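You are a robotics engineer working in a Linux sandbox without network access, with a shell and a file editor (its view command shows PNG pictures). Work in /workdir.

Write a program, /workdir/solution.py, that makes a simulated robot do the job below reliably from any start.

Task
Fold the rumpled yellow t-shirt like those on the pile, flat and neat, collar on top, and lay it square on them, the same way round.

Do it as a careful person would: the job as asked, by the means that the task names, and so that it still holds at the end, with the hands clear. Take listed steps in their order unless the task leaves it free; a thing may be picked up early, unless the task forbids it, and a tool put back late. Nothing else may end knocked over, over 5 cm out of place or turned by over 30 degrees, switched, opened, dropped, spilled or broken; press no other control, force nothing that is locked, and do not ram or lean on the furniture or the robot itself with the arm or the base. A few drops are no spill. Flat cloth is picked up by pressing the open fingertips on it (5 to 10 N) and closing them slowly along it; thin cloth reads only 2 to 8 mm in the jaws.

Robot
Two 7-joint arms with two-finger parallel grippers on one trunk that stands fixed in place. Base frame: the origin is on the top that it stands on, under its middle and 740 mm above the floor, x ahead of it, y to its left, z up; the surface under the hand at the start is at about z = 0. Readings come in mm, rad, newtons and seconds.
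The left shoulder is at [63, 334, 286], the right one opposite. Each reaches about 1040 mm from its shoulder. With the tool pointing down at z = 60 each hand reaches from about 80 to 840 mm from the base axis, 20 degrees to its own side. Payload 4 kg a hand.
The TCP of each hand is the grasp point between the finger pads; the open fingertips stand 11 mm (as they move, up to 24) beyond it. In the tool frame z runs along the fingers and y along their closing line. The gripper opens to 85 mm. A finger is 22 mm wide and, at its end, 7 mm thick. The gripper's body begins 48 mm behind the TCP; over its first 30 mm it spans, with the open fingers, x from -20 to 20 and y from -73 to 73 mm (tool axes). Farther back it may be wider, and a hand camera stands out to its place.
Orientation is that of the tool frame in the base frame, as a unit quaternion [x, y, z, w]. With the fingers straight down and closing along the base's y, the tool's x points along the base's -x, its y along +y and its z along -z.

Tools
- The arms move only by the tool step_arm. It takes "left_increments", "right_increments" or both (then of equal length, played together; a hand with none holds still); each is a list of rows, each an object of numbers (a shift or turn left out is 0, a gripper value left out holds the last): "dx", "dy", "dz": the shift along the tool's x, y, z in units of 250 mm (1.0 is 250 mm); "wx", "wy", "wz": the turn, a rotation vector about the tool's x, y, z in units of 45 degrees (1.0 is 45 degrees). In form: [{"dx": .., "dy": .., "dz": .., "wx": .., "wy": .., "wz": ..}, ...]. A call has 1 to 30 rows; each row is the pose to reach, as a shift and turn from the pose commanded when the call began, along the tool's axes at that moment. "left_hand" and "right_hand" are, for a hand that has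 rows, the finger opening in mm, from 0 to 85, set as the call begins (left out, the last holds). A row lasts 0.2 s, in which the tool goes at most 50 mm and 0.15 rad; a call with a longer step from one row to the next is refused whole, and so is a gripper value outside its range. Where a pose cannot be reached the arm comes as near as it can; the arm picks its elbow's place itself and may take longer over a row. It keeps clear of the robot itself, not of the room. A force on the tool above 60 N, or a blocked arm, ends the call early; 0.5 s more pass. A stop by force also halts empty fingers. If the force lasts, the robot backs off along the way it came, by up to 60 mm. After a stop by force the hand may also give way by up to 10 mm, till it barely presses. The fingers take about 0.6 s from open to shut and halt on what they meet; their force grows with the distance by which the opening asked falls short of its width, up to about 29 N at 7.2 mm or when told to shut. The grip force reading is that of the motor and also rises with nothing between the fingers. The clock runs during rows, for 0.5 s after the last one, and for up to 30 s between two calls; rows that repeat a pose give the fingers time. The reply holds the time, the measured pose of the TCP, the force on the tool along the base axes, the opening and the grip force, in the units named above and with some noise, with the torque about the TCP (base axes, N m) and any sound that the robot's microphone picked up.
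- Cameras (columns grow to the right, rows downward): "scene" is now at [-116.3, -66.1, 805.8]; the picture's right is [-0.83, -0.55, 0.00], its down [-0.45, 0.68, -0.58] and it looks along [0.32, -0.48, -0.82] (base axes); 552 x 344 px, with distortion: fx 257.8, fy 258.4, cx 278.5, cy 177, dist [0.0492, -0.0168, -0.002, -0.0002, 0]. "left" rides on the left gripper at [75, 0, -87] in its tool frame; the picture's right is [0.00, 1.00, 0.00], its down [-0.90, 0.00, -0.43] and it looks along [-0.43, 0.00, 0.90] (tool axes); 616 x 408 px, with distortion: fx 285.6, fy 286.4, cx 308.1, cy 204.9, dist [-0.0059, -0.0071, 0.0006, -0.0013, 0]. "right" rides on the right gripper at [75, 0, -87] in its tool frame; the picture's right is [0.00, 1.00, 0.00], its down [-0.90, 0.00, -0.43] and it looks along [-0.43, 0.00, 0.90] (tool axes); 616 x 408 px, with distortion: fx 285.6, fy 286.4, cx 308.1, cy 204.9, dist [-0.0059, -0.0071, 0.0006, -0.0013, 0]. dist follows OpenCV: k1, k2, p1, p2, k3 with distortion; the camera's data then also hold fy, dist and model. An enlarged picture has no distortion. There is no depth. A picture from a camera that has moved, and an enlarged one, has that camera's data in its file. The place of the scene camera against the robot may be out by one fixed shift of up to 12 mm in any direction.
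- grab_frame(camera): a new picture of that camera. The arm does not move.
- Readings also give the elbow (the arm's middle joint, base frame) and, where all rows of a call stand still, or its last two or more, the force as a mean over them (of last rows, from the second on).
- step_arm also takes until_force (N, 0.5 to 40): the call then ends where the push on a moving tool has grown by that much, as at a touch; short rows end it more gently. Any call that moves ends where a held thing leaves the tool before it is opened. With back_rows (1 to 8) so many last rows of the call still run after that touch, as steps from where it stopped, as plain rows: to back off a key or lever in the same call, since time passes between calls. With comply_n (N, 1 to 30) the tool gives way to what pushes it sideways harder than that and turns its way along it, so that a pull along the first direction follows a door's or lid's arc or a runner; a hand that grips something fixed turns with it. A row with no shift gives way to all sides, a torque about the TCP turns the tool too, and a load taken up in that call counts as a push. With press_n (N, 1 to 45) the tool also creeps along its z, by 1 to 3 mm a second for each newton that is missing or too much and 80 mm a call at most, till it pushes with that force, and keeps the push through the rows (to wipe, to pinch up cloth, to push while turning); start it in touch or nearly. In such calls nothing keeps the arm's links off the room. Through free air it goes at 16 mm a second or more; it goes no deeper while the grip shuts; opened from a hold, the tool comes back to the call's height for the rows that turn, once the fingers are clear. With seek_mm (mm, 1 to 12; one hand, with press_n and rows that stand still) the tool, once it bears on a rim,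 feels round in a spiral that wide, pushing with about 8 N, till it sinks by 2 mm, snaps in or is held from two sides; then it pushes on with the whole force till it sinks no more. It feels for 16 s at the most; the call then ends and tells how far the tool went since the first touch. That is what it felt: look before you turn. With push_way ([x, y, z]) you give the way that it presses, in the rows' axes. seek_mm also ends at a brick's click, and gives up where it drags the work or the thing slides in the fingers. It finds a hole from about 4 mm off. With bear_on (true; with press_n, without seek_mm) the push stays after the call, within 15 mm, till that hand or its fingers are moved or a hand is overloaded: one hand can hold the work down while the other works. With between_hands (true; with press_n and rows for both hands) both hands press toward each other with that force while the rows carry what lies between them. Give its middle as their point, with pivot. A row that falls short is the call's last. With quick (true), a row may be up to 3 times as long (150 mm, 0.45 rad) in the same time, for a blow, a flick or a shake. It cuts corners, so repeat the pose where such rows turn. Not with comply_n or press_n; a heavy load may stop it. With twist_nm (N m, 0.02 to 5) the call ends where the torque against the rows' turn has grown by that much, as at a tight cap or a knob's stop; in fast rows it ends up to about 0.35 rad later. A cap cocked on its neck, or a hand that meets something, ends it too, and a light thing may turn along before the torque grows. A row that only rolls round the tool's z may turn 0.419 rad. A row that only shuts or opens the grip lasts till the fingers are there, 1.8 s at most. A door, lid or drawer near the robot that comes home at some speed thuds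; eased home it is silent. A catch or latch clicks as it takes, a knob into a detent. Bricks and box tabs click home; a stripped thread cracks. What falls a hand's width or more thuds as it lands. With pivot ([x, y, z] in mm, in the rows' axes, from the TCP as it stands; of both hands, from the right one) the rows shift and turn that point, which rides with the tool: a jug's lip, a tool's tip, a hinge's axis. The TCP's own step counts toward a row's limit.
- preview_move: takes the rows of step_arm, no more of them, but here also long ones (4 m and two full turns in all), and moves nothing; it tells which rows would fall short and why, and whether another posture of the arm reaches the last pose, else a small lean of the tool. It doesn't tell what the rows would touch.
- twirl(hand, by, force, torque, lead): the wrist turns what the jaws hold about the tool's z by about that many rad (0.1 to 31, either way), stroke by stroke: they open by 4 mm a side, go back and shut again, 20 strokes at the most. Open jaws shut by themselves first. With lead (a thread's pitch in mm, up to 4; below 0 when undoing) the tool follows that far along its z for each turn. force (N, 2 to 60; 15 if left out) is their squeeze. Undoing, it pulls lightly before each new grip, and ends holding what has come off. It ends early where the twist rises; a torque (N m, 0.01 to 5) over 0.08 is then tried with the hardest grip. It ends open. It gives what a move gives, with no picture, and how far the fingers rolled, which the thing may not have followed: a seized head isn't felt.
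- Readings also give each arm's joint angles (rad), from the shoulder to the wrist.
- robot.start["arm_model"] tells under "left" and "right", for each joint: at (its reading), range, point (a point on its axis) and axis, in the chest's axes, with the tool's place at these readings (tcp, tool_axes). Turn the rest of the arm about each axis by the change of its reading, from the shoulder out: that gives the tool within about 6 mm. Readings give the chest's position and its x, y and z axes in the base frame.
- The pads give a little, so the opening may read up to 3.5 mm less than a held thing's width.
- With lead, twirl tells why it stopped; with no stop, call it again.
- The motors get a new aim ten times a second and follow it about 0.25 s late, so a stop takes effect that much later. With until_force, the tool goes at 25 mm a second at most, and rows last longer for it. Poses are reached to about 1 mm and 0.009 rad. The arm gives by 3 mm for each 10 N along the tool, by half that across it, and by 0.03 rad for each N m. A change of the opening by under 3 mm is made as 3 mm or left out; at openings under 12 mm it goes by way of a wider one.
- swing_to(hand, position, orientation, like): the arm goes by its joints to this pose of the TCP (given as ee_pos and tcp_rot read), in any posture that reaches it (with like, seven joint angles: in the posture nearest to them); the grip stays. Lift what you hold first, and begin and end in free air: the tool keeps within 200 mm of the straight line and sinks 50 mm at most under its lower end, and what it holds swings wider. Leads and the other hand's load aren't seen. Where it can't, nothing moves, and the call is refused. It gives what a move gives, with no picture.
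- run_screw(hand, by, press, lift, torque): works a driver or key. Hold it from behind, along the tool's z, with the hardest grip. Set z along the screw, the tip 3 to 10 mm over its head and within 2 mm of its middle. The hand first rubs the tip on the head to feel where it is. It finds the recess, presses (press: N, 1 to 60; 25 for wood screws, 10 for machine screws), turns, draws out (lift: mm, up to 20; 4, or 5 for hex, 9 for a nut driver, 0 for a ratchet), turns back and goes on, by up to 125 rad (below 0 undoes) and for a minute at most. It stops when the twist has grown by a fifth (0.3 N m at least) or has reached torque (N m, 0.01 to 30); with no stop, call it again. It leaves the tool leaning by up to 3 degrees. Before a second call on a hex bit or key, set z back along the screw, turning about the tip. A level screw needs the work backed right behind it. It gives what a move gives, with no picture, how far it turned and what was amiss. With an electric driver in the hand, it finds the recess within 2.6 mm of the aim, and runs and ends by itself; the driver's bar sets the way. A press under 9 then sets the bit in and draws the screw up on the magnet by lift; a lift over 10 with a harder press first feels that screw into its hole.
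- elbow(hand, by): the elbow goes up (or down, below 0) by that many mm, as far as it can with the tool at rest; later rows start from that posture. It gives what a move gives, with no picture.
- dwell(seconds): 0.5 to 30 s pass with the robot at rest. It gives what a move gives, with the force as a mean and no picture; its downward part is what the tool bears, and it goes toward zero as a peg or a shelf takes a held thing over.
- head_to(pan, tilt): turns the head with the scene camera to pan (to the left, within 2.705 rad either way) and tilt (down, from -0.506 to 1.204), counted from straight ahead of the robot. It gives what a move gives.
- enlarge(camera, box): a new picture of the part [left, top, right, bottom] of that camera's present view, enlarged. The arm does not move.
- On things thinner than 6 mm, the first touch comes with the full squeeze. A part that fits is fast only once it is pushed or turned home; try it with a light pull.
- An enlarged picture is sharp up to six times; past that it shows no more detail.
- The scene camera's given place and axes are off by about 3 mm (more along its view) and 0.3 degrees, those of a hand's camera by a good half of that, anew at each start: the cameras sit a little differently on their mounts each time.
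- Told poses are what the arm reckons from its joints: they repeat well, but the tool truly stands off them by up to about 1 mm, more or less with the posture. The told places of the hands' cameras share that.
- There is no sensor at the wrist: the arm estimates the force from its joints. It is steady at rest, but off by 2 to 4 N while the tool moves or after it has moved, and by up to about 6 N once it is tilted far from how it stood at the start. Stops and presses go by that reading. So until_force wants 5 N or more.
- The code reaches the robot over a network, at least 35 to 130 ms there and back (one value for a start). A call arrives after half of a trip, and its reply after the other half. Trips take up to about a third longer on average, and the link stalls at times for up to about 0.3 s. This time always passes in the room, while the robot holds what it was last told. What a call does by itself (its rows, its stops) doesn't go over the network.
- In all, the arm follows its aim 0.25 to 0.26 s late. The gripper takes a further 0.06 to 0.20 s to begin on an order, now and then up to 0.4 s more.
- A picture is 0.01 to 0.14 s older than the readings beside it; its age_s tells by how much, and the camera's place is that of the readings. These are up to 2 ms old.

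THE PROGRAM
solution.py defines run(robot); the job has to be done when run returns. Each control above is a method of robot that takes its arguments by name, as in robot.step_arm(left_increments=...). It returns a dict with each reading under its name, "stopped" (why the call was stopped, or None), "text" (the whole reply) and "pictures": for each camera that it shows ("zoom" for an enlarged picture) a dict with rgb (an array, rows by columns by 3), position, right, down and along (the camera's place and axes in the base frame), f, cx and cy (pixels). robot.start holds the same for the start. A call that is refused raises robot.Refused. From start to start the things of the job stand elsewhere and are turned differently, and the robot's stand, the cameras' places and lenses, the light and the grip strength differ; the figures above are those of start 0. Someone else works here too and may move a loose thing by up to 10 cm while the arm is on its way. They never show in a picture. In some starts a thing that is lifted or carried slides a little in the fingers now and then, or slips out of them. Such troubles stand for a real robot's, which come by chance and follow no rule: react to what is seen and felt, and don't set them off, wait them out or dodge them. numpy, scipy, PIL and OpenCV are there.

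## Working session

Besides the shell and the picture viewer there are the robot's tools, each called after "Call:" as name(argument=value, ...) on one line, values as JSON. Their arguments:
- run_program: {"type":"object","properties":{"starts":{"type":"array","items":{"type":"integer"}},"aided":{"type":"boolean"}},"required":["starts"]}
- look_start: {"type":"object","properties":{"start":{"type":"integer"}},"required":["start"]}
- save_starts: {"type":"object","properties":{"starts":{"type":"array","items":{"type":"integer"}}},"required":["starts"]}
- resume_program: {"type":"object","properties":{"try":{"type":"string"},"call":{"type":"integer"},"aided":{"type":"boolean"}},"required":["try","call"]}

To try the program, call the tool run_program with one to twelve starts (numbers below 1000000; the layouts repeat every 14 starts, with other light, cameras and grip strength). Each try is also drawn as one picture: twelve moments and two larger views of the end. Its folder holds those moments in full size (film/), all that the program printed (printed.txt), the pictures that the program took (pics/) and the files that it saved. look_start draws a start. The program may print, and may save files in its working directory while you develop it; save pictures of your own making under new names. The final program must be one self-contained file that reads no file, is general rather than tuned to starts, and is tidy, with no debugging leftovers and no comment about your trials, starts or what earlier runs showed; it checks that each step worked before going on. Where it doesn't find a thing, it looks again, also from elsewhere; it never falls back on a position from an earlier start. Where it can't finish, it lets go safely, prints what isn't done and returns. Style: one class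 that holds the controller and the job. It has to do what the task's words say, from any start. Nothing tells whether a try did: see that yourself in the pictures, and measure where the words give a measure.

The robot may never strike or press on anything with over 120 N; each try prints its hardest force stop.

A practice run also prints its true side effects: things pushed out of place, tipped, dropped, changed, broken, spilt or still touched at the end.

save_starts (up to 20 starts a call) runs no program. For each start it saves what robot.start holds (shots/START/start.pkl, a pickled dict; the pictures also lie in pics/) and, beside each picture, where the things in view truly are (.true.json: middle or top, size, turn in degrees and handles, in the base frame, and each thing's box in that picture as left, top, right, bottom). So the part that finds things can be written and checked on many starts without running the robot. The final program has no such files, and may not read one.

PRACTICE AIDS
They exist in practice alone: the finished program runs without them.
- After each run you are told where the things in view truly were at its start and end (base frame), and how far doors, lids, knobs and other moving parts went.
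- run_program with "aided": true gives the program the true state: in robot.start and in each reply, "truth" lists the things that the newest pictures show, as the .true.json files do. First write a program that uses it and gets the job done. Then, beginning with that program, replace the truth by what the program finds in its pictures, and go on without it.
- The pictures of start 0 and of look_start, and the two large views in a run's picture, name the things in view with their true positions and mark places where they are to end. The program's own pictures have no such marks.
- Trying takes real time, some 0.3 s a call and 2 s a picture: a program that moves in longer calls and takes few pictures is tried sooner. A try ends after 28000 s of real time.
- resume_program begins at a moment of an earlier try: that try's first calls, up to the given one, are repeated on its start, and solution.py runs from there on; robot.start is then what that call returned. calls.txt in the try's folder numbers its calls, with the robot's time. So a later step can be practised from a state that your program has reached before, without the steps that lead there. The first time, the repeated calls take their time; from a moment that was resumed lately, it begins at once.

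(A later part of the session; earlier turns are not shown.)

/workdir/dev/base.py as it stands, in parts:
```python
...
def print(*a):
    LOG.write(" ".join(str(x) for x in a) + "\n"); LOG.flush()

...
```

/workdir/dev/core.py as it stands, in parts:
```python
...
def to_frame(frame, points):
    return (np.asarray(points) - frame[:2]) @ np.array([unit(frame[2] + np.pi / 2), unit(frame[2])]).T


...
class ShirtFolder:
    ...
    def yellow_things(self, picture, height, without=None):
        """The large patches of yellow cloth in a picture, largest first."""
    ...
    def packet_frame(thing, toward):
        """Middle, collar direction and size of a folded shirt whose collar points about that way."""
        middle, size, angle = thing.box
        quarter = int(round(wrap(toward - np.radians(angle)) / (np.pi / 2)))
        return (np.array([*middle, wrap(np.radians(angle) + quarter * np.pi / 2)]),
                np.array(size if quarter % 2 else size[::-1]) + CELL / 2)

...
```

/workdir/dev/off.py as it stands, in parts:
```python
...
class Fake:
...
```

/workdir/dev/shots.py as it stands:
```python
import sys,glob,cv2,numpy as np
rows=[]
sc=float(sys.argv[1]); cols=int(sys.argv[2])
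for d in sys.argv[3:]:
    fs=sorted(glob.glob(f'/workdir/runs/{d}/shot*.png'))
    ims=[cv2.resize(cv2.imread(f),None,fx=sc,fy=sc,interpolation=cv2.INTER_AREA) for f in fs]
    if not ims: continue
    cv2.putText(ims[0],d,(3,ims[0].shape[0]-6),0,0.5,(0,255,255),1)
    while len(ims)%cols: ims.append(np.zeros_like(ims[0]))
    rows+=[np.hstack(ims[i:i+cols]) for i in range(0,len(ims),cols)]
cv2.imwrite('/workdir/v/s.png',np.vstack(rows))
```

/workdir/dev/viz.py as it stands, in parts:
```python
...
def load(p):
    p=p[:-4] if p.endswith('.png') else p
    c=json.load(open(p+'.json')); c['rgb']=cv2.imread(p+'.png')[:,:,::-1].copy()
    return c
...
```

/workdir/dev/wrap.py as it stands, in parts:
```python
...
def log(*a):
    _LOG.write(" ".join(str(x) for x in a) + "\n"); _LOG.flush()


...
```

View /workdir/v/s.png

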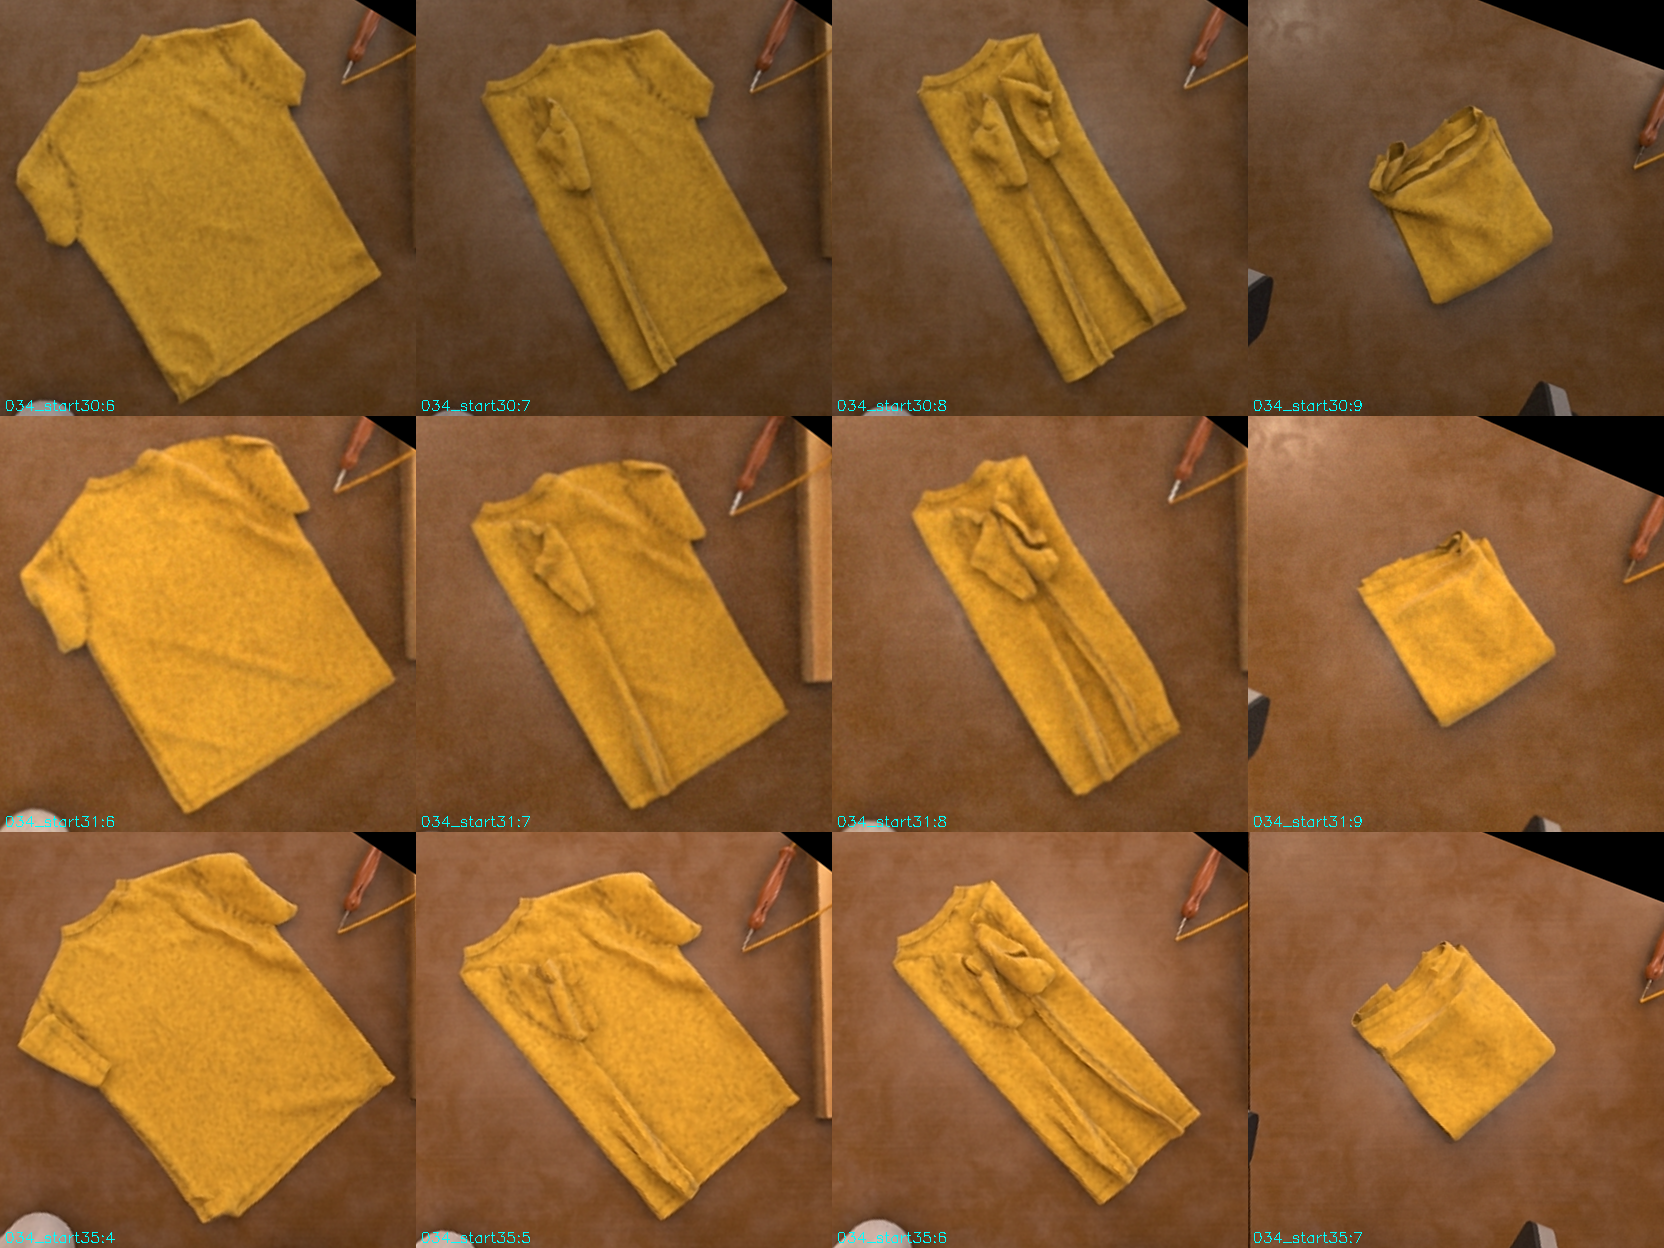

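```bash
cd /workdir; for s in 30 35; do awk '/> fold_in_half/,/> check_packet/' runs/034_start$s/log.txt | cut -c1-400; done
```

```text
[390s 1448r] > fold_in_half ({area=73548.00 box=((371.65, 122.13), (442.54, 181.26), 28.38) middle=[363.12 133.75] squareness=0.92 ink=0.00}, [186.41  22.61   0.5 ])
[390s 1448r] > fold ({cost=46.10}, 38, the hem)
[390s 1448r] > pinch ({cost=46.10}, 38)
  #155 [392.1] swin 0 {'hand': 'left'} |l [138, 162, 540] F=[0.3, 0.8, -1.8] w=85.1 g=0.0 j=[0.8, -0.4, 0.0, 1.4, -0.2, 1.9, 0.2] 
  #156 [398.7] swin 0 {'hand': 'right'} |r [154, -172, 540] F=[2.3, -1.0, 0.4] w=26.0 g=0.1 j=[0.9, -0.4, -0.0, 1.5, -0.1, 1.8, -2.0] 
  #157 [401.7] step 5 {'quick': True, 'left_hand': 38.0, 'right_hand': 38.0} |l [164, 94, 108] F=[-0.3, 0.3, -0.8] w=38.4 g=0.1 j=[1.0, 0.3, -0.4, 2.4, 0.5, 0.5, -0.7] |r [235, -37, 107] F=[2.5, -1.3, -0.5] w=38.0 g=0.0 j=[0.7, 0.3, -0.2, 2.3, -0.3, 0.3, -1.7] 
  #158 [402.9] step 3 {} |l [165, 93, 29] F=[-0.3, 0.1, 2.2] w=38.4 g=0.7 j=[1.2, 0.5, -0.1, 2.4, 0.7, 0.2, -0.9] |r [236, -37, 28] F=[0.7, -0.2, 0.6] w=38.0 g=0.0 j=[0.7, 0.6, -0.3, 2.4, -0.3, 0.0, -1.7] 
  #159 [404.1] step 3 {'press_n': 7} |l [164, 93, 28] F=[-1.6, -0.7, 6.8] w=39.1 g=1.1 j=[1.2, 0.5, -0.1, 2.5, 0.7, 0.2, -0.9] |r [236, -37, 26] F=[0.9, -2.3, 4.5] w=38.4 g=0.0 j=[0.7, 0.6, -0.3, 2.4, -0.3, 0.0, -1.7] 
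  #160 [406.5] step 2 {'press_n': 7, 'left_hand': 0.0, 'right_hand': 0.0} |l [165, 92, 28] F=[-1.3, -0.3, 9.1] w=3.7 g=39.7 j=[1.2, 0.5, -0.1, 2.4, 0.7, 0.2, -0.9] |r [236, -36, 28] F=[3.5, -1.7, 6.8] w=4.8 g=39.7 j=[0.7, 0.6, -0.3, 2.4, -0.3, -0.0, -1.7] 
   poses {'left': array([164.76,  92.62,  28.  ,   2.07,   0.09,   0.05]), 'right': array([235.46, -37.23,  28.  ,   2.07,  -0.01,   0.23])}
  #161 [410.9] step 15 {} |l [478, 272, 46] F=[-2.3, 0.0, -1.2] w=3.2 g=40.2 j=[-0.6, 0.8, -0.7, 2.1, 0.5, 0.3, 0.7] |r [542, 134, 44] F=[0.7, -1.6, 1.3] w=4.4 g=40.4 j=[0.8, 0.9, 0.0, 1.5, -0.1, 0.3, -1.8] 
  #162 [412.3] step 2 {'left_hand': 26.0, 'right_hand': 26.0} |l [478, 272, 46] F=[-2.0, 0.3, -1.4] w=26.5 g=0.0 j=[-0.6, 0.8, -0.7, 2.1, 0.5, 0.3, 0.7] |r [542, 134, 44] F=[1.7, -1.1, -0.3] w=26.5 g=0.0 j=[0.8, 0.9, 0.0, 1.5, -0.1, 0.3, -1.8] 
  #163 [413.7] step 3 {} |l [478, 272, 126] F=[-0.6, 1.9, -2.7] w=26.5 g=0.1 j=[-0.7, 0.6, -0.9, 2.0, 0.4, 0.6, 0.7] |r [542, 133, 124] F=[1.6, -2.6, -1.4] w=26.5 g=0.0 j=[0.8, 0.8, 0.0, 1.4, -0.1, 0.5, -1.8] 
  #164 [417.5] step 8 {'quick': True} |l [242, 300, 538] F=[0.8, -0.2, -1.7] w=26.5 g=0.1 j=[-0.8, -0.5, -0.3, 1.4, -0.3, 1.9, 1.5] |r [194, -203, 538] F=[2.9, -2.1, 0.6] w=26.5 g=0.1 j=[0.7, -0.4, -0.1, 1.5, 0.1, 1.8, -1.9] 
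[418s 1551r] > check_packet (0.50)
[269s 943r] > fold_in_half ({area=72316.00 box=((346.17, 117.48), (435.57, 176.31), 41.27) middle=[340.23 120.18] squareness=0.94 ink=0.00}, [186.51 -24.04   0.73])
[269s 943r] > fold ({cost=46.97}, 38, the hem)
[269s 943r] > pinch ({cost=46.97}, 38)
  #114 [270.4] swin 0 {'hand': 'left'} |l [140, 164, 540] F=[1.8, -0.9, -0.3] w=85.3 g=0.2 j=[0.8, -0.4, 0.0, 1.4, -0.2, 1.9, -0.0] 
  #115 [275.4] swin 0 {'hand': 'right'} |r [106, -152, 540] F=[1.0, -2.3, 0.7] w=25.6 g=0.0 j=[1.1, -0.4, 0.0, 1.4, -0.1, 1.9, 1.2] 
  #116 [279.0] step 6 {'quick': True, 'left_hand': 38.0, 'right_hand': 38.0} |l [242, -66, 108] F=[0.3, -0.2, 0.6] w=37.4 g=0.1 j=[1.0, 0.6, -0.3, 1.8, 0.3, 0.9, -0.7] |r [146, 39, 108] F=[0.6, -1.4, 0.3] w=37.4 g=0.0 j=[1.1, 0.6, -0.6, 2.0, 0.7, 0.9, 0.2] 
  #117 [280.1] step 3 {} |l [242, -66, 28] F=[-0.1, 1.0, 0.7] w=37.4 g=0.1 j=[1.0, 0.8, -0.4, 1.8, 0.5, 0.7, -0.8] |r [148, 38, 27] F=[-0.1, -0.3, 2.3] w=37.4 g=0.1 j=[1.1, 0.7, -0.5, 2.1, 0.9, 0.7, 0.0] 
  #118 [281.3] step 3 {'press_n': 7} |l [242, -66, 25] F=[-0.8, 2.2, 9.1] w=38.5 g=1.2 j=[1.0, 0.8, -0.3, 1.8, 0.5, 0.7, -0.8] |r [148, 38, 26] F=[0.6, -2.4, 8.0] w=38.2 g=0.4 j=[1.1, 0.7, -0.5, 2.1, 0.9, 0.7, 0.0] 
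  #119 [287.0] step 2 {'press_n': 7, 'left_hand': 0.0, 'right_hand': 0.0} |l [243, -67, 27] F=[1.2, 1.3, 7.2] w=4.7 g=22.9 j=[1.0, 0.8, -0.3, 1.8, 0.5, 0.7, -0.8] |r [148, 38, 27] F=[1.2, 0.5, 7.0] w=6.5 g=11.1 j=[1.1, 0.7, -0.5, 2.1, 0.9, 0.7, -0.0] 
  #120 [288.2] step 3 {} |l [242, -66, 30] F=[0.3, 1.4, -0.1] w=4.3 g=23.1 j=[1.0, 0.8, -0.4, 1.8, 0.5, 0.7, -0.8] |r [148, 38, 30] F=[1.0, -2.6, 1.6] w=6.5 g=11.6 j=[1.1, 0.7, -0.5, 2.1, 0.9, 0.7, -0.0] 
   poses {'left': array([242.05, -66.57,  28.  ,   2.3 ,   0.07,   0.07]), 'right': array([147.4 ,  38.3 ,  28.  ,   5.45,   0.17,  -0.04])}
  #121 [291.7] step 15 {} |l [512, 178, 44] F=[-1.2, 0.5, 0.4] w=4.3 g=22.5 j=[-0.0, 0.9, -0.5, 1.6, 0.4, 1.0, 0.2] |r [411, 276, 43] F=[0.3, -3.2, 1.7] w=6.5 g=10.9 j=[0.9, 1.1, -0.5, 1.1, 0.9, 0.9, 0.7] 
  #122 [292.9] step 2 {'left_hand': 26.0, 'right_hand': 26.0} |l [512, 178, 44] F=[-0.7, 0.5, 0.2] w=25.6 g=0.0 j=[-0.0, 0.9, -0.5, 1.6, 0.4, 1.0, 0.2] |r [412, 276, 43] F=[-1.0, -2.3, 1.2] w=26.3 g=0.1 j=[0.9, 1.1, -0.5, 1.1, 0.9, 0.9, 0.7] 
  #123 [294.0] step 3 {} |l [508, 178, 124] F=[0.6, 0.2, -0.9] w=25.6 g=0.1 j=[-0.0, 0.7, -0.6, 1.7, 0.4, 0.9, 0.2] |r [412, 277, 123] F=[-0.6, -0.6, -1.1] w=26.3 g=0.0 j=[0.9, 1.0, -0.6, 1.1, 0.8, 1.1, 0.7] 
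  #124 [297.3] step 9 {'quick': True} |l [232, 269, 537] F=[1.0, -0.5, 1.2] w=25.6 g=0.1 j=[-0.5, -0.5, -0.3, 1.4, -0.2, 1.9, 1.0] |r [155, -169, 539] F=[-0.4, 0.2, 1.7] w=26.3 g=0.0 j=[0.2, -0.5, -0.2, 1.5, -0.3, 1.9, 1.8] 
[297s 1082r] > check_packet (0.73)
```

```bash
cd /workdir; grep -H '< check_packet' runs/034_*/log.txt runs/033_*/log.txt | cut -c1-220; grep -H -E 'TRUTH pile' runs/034_start3[0159]/log.txt runs/034_start4[01]/log.txt | awk '{print $1,$4,$5,$6,$7}' | uniq | head -80
```

```text
runs/034_start28/log.txt:   < check_packet ({area=37252.00 box=((372.74, -95.07), (179.90, 223.54), 25.20) middle=[371.41 -92.31] squareness=0.93 ink=0.00}, [372.74 -95.07  -1.13])
runs/034_start29/log.txt:   < check_packet ({area=36720.00 box=((329.66, -32.30), (182.72, 215.87), 36.47) middle=[330.06 -28.84] squareness=0.93 ink=0.00}, [329.66 -32.3   -0.93])
runs/034_start30/log.txt:   < check_packet ({area=32184.00 box=((470.53, 170.28), (205.99, 176.61), 27.53) middle=[466.29 175.19] squareness=0.88 ink=0.00}, [470.53 170.28   0.48])
runs/034_start31/log.txt:   < check_packet ({area=34296.00 box=((468.47, 157.04), (216.03, 175.11), 32.01) middle=[466.24 157.51] squareness=0.91 ink=0.00}, [468.47 157.04   0.56])
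runs/034_start35/log.txt:   < check_packet ({area=34172.00 box=((425.30, 186.14), (209.67, 177.41), 40.71) middle=[419.81 181.14] squareness=0.92 ink=0.00}, [425.3  186.14   0.71])
runs/034_start38/log.txt:   < check_packet ({area=36504.00 box=((319.26, -73.50), (181.78, 215.01), 17.53) middle=[320.37 -66.77] squareness=0.93 ink=0.00}, [319.26 -73.5   -1.26])
runs/034_start39/log.txt:   < check_packet ({area=34796.00 box=((413.83, -45.76), (179.77, 207.13), 35.27) middle=[412.35 -43.76] squareness=0.93 ink=0.00}, [413.83 -45.76  -0.96])
runs/034_start40/log.txt:   < check_packet ({area=36812.00 box=((309.46, -82.76), (186.81, 211.89), 20.96) middle=[308.81 -76.55] squareness=0.93 ink=0.00}, [309.46 -82.76  -1.21])
runs/034_start41/log.txt:   < check_packet ({area=34532.00 box=((465.64, 163.56), (208.65, 179.10), 27.58) middle=[459.16 162.32] squareness=0.92 ink=0.00}, [465.64 163.56   0.48])
runs/033_start15/log.txt:   < check_packet ({area=35988.00 box=((310.49, -138.06), (184.39, 213.00), 17.53) middle=[ 311.64 -132.64] squareness=0.92 ink=0.00}, [ 310.49 -138.06   -1.26])
runs/033_start16/log.txt:   < check_packet ({area=37268.00 box=((456.15, 190.07), (214.75, 190.48), 32.23) middle=[451.33 191.08] squareness=0.91 ink=0.00}, [456.15 190.07   0.56])
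runs/033_start17/log.txt:   < check_packet ({area=34480.00 box=((409.89, 195.08), (210.62, 180.86), 42.84) middle=[405.78 189.7 ] squareness=0.91 ink=0.00}, [409.89 195.08   0.75])
runs/033_start19/log.txt:   < check_packet ({area=35332.00 box=((465.35, 173.11), (215.06, 181.11), 35.54) middle=[459. 168.] squareness=0.91 ink=0.00}, [465.35 173.11   0.62])
runs/033_start20/log.txt:   < check_packet ({area=35676.00 box=((313.04, -80.74), (183.48, 214.96), 19.60) middle=[310.42 -70.93] squareness=0.90 ink=0.00}, [313.04 -80.74  -1.23])
runs/033_start21/log.txt:   < check_packet ({area=36204.00 box=((440.19, 180.97), (212.46, 185.00), 34.62) middle=[435.15 175.46] squareness=0.92 ink=0.00}, [440.19 180.97   0.6 ])
runs/034_start30/log.txt: [685.0, 681.0, 31.0] 91.0
runs/034_start30/log.txt: [674.0, 689.0, 10.0] 89.0
runs/034_start30/log.txt: [685.0, 681.0, 31.0] 91.0
runs/034_start30/log.txt: [674.0, 689.0, 10.0] 89.0
runs/034_start30/log.txt: [707.0, 319.0, 31.0] 95.0
runs/034_start30/log.txt: [693.0, 324.0, 10.0] 93.0
runs/034_start30/log.txt: [707.0, 319.0, 31.0] 95.0
runs/034_start30/log.txt: [693.0, 324.0, 10.0] 93.0
runs/034_start30/log.txt: [686.0, 686.0, 31.0] 89.0
runs/034_start30/log.txt: [673.0, 686.0, 10.0] 89.0
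runs/034_start30/log.txt: [686.0, 686.0, 31.0] 89.0
runs/034_start30/log.txt: [673.0, 686.0, 10.0] 89.0
runs/034_start31/log.txt: [685.0, 682.0, 31.0] 91.0
runs/034_start31/log.txt: [674.0, 689.0, 10.0] 89.0
runs/034_start31/log.txt: [685.0, 682.0, 31.0] 91.0
runs/034_start31/log.txt: [674.0, 689.0, 10.0] 89.0
runs/034_start31/log.txt: [699.0, 296.0, 31.0] 95.0
runs/034_start31/log.txt: [684.0, 301.0, 10.0] 93.0
runs/034_start31/log.txt: [699.0, 296.0, 31.0] 95.0
runs/034_start31/log.txt: [684.0, 301.0, 10.0] 93.0
runs/034_start31/log.txt: [682.0, 681.0, 31.0] 89.0
runs/034_start31/log.txt: [669.0, 683.0, 10.0] 88.0
runs/034_start31/log.txt: [682.0, 681.0, 31.0] 89.0
runs/034_start31/log.txt: [669.0, 683.0, 10.0] 88.0
runs/034_start35/log.txt: [635.0, 682.0, 31.0] 91.0
runs/034_start35/log.txt: [624.0, 689.0, 10.0] 89.0
runs/034_start35/log.txt: [635.0, 682.0, 31.0] 91.0
runs/034_start35/log.txt: [624.0, 689.0, 10.0] 89.0
runs/034_start35/log.txt: [645.0, 362.0, 31.0] 95.0
runs/034_start35/log.txt: [632.0, 362.0, 10.0] 93.0
runs/034_start35/log.txt: [645.0, 362.0, 31.0] 95.0
runs/034_start35/log.txt: [632.0, 362.0, 10.0] 93.0
runs/034_start35/log.txt: [630.0, 683.0, 31.0] 89.0
runs/034_start35/log.txt: [619.0, 684.0, 10.0] 88.0
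runs/034_start35/log.txt: [630.0, 683.0, 31.0] 89.0
runs/034_start35/log.txt: [619.0, 684.0, 10.0] 88.0
runs/034_start39/log.txt: [782.0, -585.0, 31.0] 1.0
runs/034_start39/log.txt: [789.0, -574.0, 10.0] -1.0
runs/034_start39/log.txt: [782.0, -585.0, 31.0] 1.0
runs/034_start39/log.txt: [789.0, -574.0, 10.0] -1.0
runs/034_start39/log.txt: [423.0, -602.0, 31.0] 6.0
runs/034_start39/log.txt: [434.0, -586.0, 10.0] 3.0
runs/034_start39/log.txt: [423.0, -294.0, 31.0] 2.0
runs/034_start39/log.txt: [432.0, -289.0, 10.0] 1.0
runs/034_start39/log.txt: [423.0, -294.0, 31.0] 2.0
runs/034_start39/log.txt: [432.0, -289.0, 10.0] 1.0
runs/034_start39/log.txt: [443.0, -599.0, 31.0] 0.0
runs/034_start39/log.txt: [453.0, -591.0, 10.0] -3.0
runs/034_start39/log.txt: [778.0, -588.0, 31.0] 0.0
runs/034_start39/log.txt: [778.0, -579.0, 10.0] -1.0
runs/034_start39/log.txt: [778.0, -588.0, 31.0] 0.0
runs/034_start39/log.txt: [778.0, -579.0, 10.0] -1.0
runs/034_start40/log.txt: [682.0, -485.0, 31.0] 1.0
runs/034_start40/log.txt: [689.0, -474.0, 10.0] -1.0
runs/034_start40/log.txt: [682.0, -485.0, 31.0] 1.0
runs/034_start40/log.txt: [689.0, -474.0, 10.0] -1.0
runs/034_start40/log.txt: [438.0, -503.0, 31.0] 6.0
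runs/034_start40/log.txt: [439.0, -489.0, 10.0] 4.0
runs/034_start40/log.txt: [430.0, -317.0, 31.0] 2.0
runs/034_start40/log.txt: [432.0, -311.0, 10.0] 1.0
runs/034_start40/log.txt: [430.0, -317.0, 31.0] 2.0
runs/034_start40/log.txt: [432.0, -311.0, 10.0] 1.0
runs/034_start40/log.txt: [441.0, -498.0, 31.0] 2.0
runs/034_start40/log.txt: [442.0, -490.0, 10.0] 2.0
runs/034_start40/log.txt: [680.0, -480.0, 31.0] 0.0
runs/034_start40/log.txt: [680.0, -475.0, 10.0] -1.0
runs/034_start40/log.txt: [680.0, -480.0, 31.0] 0.0
runs/034_start40/log.txt: [680.0, -475.0, 10.0] -1.0
runs/034_start41/log.txt: [685.0, 681.0, 31.0] 91.0
runs/034_start41/log.txt: [674.0, 689.0, 10.0] 89.0
runs/034_start41/log.txt: [685.0, 681.0, 31.0] 91.0
runs/034_start41/log.txt: [674.0, 689.0, 10.0] 89.0
runs/034_start41/log.txt: [701.0, 316.0, 31.0] 94.0
runs/034_start41/log.txt: [688.0, 320.0, 10.0] 93.0
runs/034_start41/log.txt: [701.0, 316.0, 31.0] 95.0
runs/034_start41/log.txt: [688.0, 320.0, 10.0] 93.0
runs/034_start41/log.txt: [687.0, 682.0, 31.0] 88.0
runs/034_start41/log.txt: [675.0, 685.0, 10.0] 88.0
runs/034_start41/log.txt: [687.0, 682.0, 31.0] 88.0
runs/034_start41/log.txt: [675.0, 685.0, 10.0] 88.0
```

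```bash
cd /workdir; cat dev/smoke.py; cat dev/viz.py | head -60; cat dev/off.py
```

```text
import sys; sys.path.insert(0,'dev')
from off import *
class Kin:
    class Refused(Exception): pass
    def __init__(s,start):
        s.start=start; s.r=dict(start); s.r['stopped']=None; s.r['text']=''; s.n=0
    def out(s): s.n+=1; return dict(s.r)
    def dwell(s,**k): return s.out()
    def swing_to(s,hand,position,orientation,like):
        s.r[hand+'_ee_pos']=position; s.r[hand+'_tcp_rot']=orientation; return s.out()
    def step_arm(s,**k):
        for h in HANDS:
            rows=k.get(h+'_increments')
            if not rows: continue
            assert 1<=len(rows)<=30
            a=np.array([[r[c] for c in ('dx','dy','dz','wx','wy','wz')] for r in rows])*([250]*3+[np.pi/4]*3)
            b=np.vstack([np.zeros(6),a]); q=3 if k.get('quick') else 1
            assert norm(np.diff(b[:,:3],axis=0)).max()<=50*q,'long row'
            R=Rotation.from_rotvec(b[:,3:]); assert (R[:-1].inv()*R[1:]).magnitude().max()<=0.15*q,'turn row'
            T=Rotation.from_quat(s.r[h+'_tcp_rot'])
            s.r[h+'_ee_pos']=(np.array(s.r[h+'_ee_pos'])+T.apply(a[-1,:3])).tolist(); s.r[h+'_tcp_rot']=(T*R[-1]).as_quat().tolist()
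            if h+'_hand' in k: s.r[h+'_width']=max(k[h+'_hand'],3); s.r[h+'_gripper_force']=25 if k[h+'_hand']<1 else 0
        return s.out()
def synth(f,poly,ink=0,emblem=None):
    mask=np.zeros(GRID[::-1],np.uint8); cv2.fillPoly(mask,[np.round((poly-ORIGIN)/CELL).astype(np.int32)],1)
    c=cv2.findContours(mask,cv2.RETR_EXTERNAL,cv2.CHAIN_APPROX_NONE)[0][0]; outline=ORIGIN+CELL*c[:,0]; box=cv2.minAreaRect(outline.astype(np.float32))
    return SimpleNamespace(mask=mask,outline=outline,area=mask.sum()*4,box=box,view=np.dstack([mask*200.]*3),middle=np.array(cv2.minEnclosingCircle(outline.astype(np.float32))[0]),squareness=mask.sum()*4/np.prod(box[1]),ink=ink,emblem=emblem,depth=depth_map(mask))
WORK={0:(198,216,-1.19),4:(136,224,-1.13),11:(246,224,-1.25),2:(184,8,0.56),7:(182,-8,0.69)}
if __name__=='__main__':
  for s in map(int,sys.argv[1:]):
    f,heap,pic=setup(s); f.robot=Kin(f.robot.start); f.reply=f.robot.dwell()
    f.work=np.array(WORK[s],float); f.work_middle=to_table(f.work,(0,200)); f.withdraw()
    rect=np.array([(-1,-1),(1,-1),(1,1),(-1,1)])*[94.5,114.5]
    seq=[lambda:synth(f,to_table(f.work,f.pattern()))]*4+[lambda:synth(f,to_table(f.work,f.pattern(94))),lambda:synth(f,to_table(f.work,f.pattern(94,94))),
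         lambda:synth(f,to_table(f.work,rect+[0,315])),lambda:synth(f,to_table(np.array([*f.shirt_at,f.toward]),rect),3000,f.shirt_at)]
    f.find_shirt=lambda *a:seq.pop(0)()
    cp=f.check_packet
    def check(t): f.toward=t; return cp(t)
    f.check_packet=check
    fo=f.fold
    def fold(plan,o,w): print('  fold',w,round(plan.cost,1),list(plan.poses),round(time.time()-t0)); fo(plan,o,w)
    f.fold=fold
    t0=time.time()
    f.flat_enough=lambda fl,lift:(print('  flaws',fl),lift>=3)[1] or seq.insert(0,seq[0])
    f.find_shirt=lambda *a:seq[0]()
    sh=f.spread_out(); print(s,'spread',round(time.time()-t0),f.robot.n)
    seq=seq[-4:]; f.find_shirt=lambda *a:seq.pop(0)()
    strip=f.fold_sides(*sh); p=f.turn_over(*f.fold_in_half(*strip)); print('  packet at',p[1],'pile',f.pile.frame); f.stack(*p); print(s,'done',round(time.time()-t0),f.robot.n)
import json, sys, glob, os, numpy as np, cv2
def load(p):
    p=p[:-4] if p.endswith('.png') else p
    c=json.load(open(p+'.json')); c['rgb']=cv2.imread(p+'.png')[:,:,::-1].copy()
    return c
def project(c,P):
    R=np.array([c['right'],c['down'],c['along']],float)
    q=(np.asarray(P,float)-np.array(c['position']))@R.T
    z=np.maximum(q[...,2],1e-3)
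    x,y=q[...,0]/z,q[...,1]/z
    k1,k2,p1,p2,k3=c.get('dist',[0]*5)
    r2=np.minimum(x*x+y*y,2.5); g=1+k1*r2+k2*r2*r2+k3*r2**3
    xd=x*g+2*p1*x*y+p2*(r2+2*x*x); yd=y*g+p1*(r2+2*y*y)+2*p2*x*y
    return np.stack([c['f']*xd+c['cx'],c.get('fy',c['f'])*yd+c['cy']],-1)
def ortho(c,x0,x1,y0,y1,z=5,res=1.0,grid=True):
    xs=np.arange(x1,x0,-res); ys=np.arange(y1,y0,-res)
    X,Y=np.meshgrid(xs,ys,indexing='ij')
    uv=project(c,np.stack([X,Y,np.full_like(X,z)],-1)).astype(np.float32)
    im=cv2.remap(c['rgb'],uv[...,0],uv[...,1],cv2.INTER_CUBIC)
    if grid:
        for x in range(int(np.ceil(x0/100))*100,int(x1),100):
            r=int((x1-x)/res); im[r:r+1,::4]=255; cv2.putText(im,str(x),(2,r-2),0,0.4,(255,255,255))
        for y in range(int(np.ceil(y0/100))*100,int(y1),100):
            r=int((y1-y)/res); im[::4,r:r+1]=255; cv2.putText(im,str(y),(r+2,10),0,0.4,(255,255,255))
    return im
def sheet(ims,cols,out,labels=None):
    h=max(i.shape[0] for i in ims); w=max(i.shape[1] for i in ims)
    S=np.zeros((h*((len(ims)+cols-1)//cols),w*cols,3),np.uint8)
    for k,i in enumerate(ims):
        r,c=divmod(k,cols); S[r*h:r*h+i.shape[0],c*w:c*w+i.shape[1]]=i
        if labels: cv2.putText(S,labels[k],(c*w+4,r*h+h-6),0,0.5,(0,255,255),1)
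    cv2.imwrite(out,S[:,:,::-1])
if __name__=='__main__':
    fs=sorted(f for d in sys.argv[3:] for f in glob.glob(d))
    sc=float(sys.argv[2])
    sheet([cv2.resize(cv2.imread(f)[:,:,::-1],None,fx=sc,fy=sc,interpolation=cv2.INTER_AREA) for f in fs],int(sys.argv[1]),'/workdir/v/s.png',[f.replace('runs/','').replace('pics/','')[:-4] for f in fs])
import sys,pickle,time; sys.path.insert(0,'/workdir/dev')
from viz import *
import core
from core import *
np.set_printoptions(precision=2,suppress=True,linewidth=200)
class Fake:
    def __init__(s,n): s.start=pickle.load(open(f'/workdir/shots/{n%14}/start.pkl','rb'))
    def dwell(s,**k): return s.start
def setup(s,talk=False):
    f=ShirtFolder(Fake(s))
    pic=load(sorted(glob.glob(f'/workdir/runs/009_start{s}/pics/*_scene.png'))[-1])
    th=f.yellow_things(pic,30)
    if talk: print(s,[(np.round(t.middle),int(t.area),round(float(t.squareness),2),t.ink) for t in th])
    pile=max(th,key=lambda t:t.ink); heap=min(th,key=lambda t:t.ink)
    fr,size=f.packet_frame(pile,bearing(np.array(pile.box[0])-pile.emblem))
    tr=json.load(open(f'/workdir/shots/{s}/pics/000_scene.true.json'))['things']
    fr[:2]=[o for o in tr if o['name'].startswith('folded')][0]['centre'][:2]
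    f.pile=SimpleNamespace(frame=fr,size=np.array([185.,223]),top=38,ink=4700,emblem=np.array([0,-35.]))
    if talk: print(fr,size)
    f.map_table(pic,heap); f.shirt_at=heap.middle
    return f,heap,pic
def up(v,x0=-150,x1=990,y0=-800,y1=860):
    i=lambda a,o:int((a-o)/2)
    return np.ascontiguousarray(v[i(y0,-1000):i(y1,-1000),i(x0,-250):i(x1,-250)].transpose(1,0,2)[::-1,::-1])
def px(p): return tuple(int(round(a)) for a in (np.asarray(p)[:2]-ORIGIN)/CELL)
```

```bash
cd /workdir; export OMP_NUM_THREADS=1; cat > dev/t18.py <<'P'
import sys,re; sys.path.insert(0,'/workdir/dev')
from off import *
for run in sys.argv[1:]:
    fs=[x for x in sorted(glob.glob(f'/workdir/runs/{run}/pics/*.png')) if '/000_' not in x]
    L=open(f'/workdir/runs/{run}/log.txt').read().split('\n'); n=-1
    f=ShirtFolder(Fake(0))
    for l in L:
        if ' picture ' in l: n+=1
        m=re.search(r'state (namespace\(.*emblem=array\([^)]*\)\))',l)
        if m: pile=eval(m[1],dict(namespace=SimpleNamespace,array=np.array))
        if '< misfit' in l:
            st=[t for t in f.yellow_things(load(fs[n]),pile.top+14) if t.emblem is not None][0]
            loc=to_frame(pile.frame,st.outline)
            fr,size=f.packet_frame(st,pile.frame[2])
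            print(run,l.strip(),'top',round(pile.top),'size',pile.size,'over u+ v+',loc.max(0)-pile.size/2,'u- v-',-loc.min(0)-pile.size/2,'emb',to_frame(pile.frame,st.emblem)-pile.emblem,'ink',round(st.ink/pile.ink,2),'sq',round(st.squareness,2),size)
P
python3 dev/t18.py 034_start{30,31,35,39,40,41} 033_start{15,16,17,19,20,21}
```

```text
034_start30 < misfit 20.12 top 33 size [185.67 223.76] over u+ v+ [14.4   3.74] u- v- [ 2.13 19.83] emb [ -7.86 -12.67] ink 0.92 sq 0.85 [202.49 247.44]
034_start31 < misfit 17.86 top 39 size [185.27 224.35] over u+ v+ [3.23 7.79] u- v- [-1.15 18.16] emb [-3.9  -3.77] ink 0.91 sq 0.85 [187.22 251.95]
034_start35 < misfit 14.74 top 35 size [185. 225.] over u+ v+ [2.41 4.75] u- v- [-1.41 14.49] emb [ 3.76 -4.12] ink 0.93 sq 0.9 [184.07 244.85]
034_start39 < misfit 21.04 top 33 size [185. 223.] over u+ v+ [-1.28  8.17] u- v- [ 3.55 -2.44] emb [ 4.87 21.04] ink 1.0 sq 0.92 [187. 231.]
034_start40 < misfit 16.08 top 32 size [185.79 225.84] over u+ v+ [5.64 9.03] u- v- [7.63 9.39] emb [-15.99  11.38] ink 1.06 sq 0.91 [196.89 241.08]
034_start41 < misfit 12.70 top 37 size [183.23 222.13] over u+ v+ [-4.24 -0.05] u- v- [ 9.28 12.85] emb [-9.28 -0.74] ink 0.94 sq 0.88 [189.26 235.91]
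033_start15 < misfit 24.75 top 36 size [184.41 222.74] over u+ v+ [-1.09 -3.68] u- v- [24.52  5.79] emb [-21.03   2.64] ink 0.99 sq 0.91 [209. 225.]
033_start16 < misfit 23.14 top 36 size [186.36 224.1 ] over u+ v+ [2.91 6.52] u- v- [ 6.1  23.38] emb [ -7.66 -10.16] ink 0.96 sq 0.88 [191.33 253.61]
033_start17 < misfit 15.21 top 39 size [184.63 222.7 ] over u+ v+ [ 3.44 -0.67] u- v- [ 1.53 15.37] emb [-9.15  0.52] ink 0.92 sq 0.9 [191.59 236.04]
033_start19 < misfit 18.16 top 32 size [186.59 224.4 ] over u+ v+ [15.4  18.23] u- v- [2.55 9.17] emb [-6.18 13.95] ink 0.94 sq 0.86 [204.53 243.15]
033_start20 < misfit 17.47 top 32 size [187. 225.] over u+ v+ [-2.82  4.9 ] u- v- [16.88 11.4 ] emb [-17.55  12.92] ink 1.02 sq 0.89 [205.43 232.46]
033_start21 < misfit 18.98 top 39 size [183. 221.] over u+ v+ [-2.78 12.47] u- v- [9.15 6.74] emb [-17.27  19.03] ink 0.92 sq 0.89 [189.53 235.29]
```

```bash
cd /workdir; export OMP_NUM_THREADS=1; rm -f v/s.png; python3 dev/shots.py 0.8 6 034_start33 034_start36 034_start32
```

```text
(no output)
```

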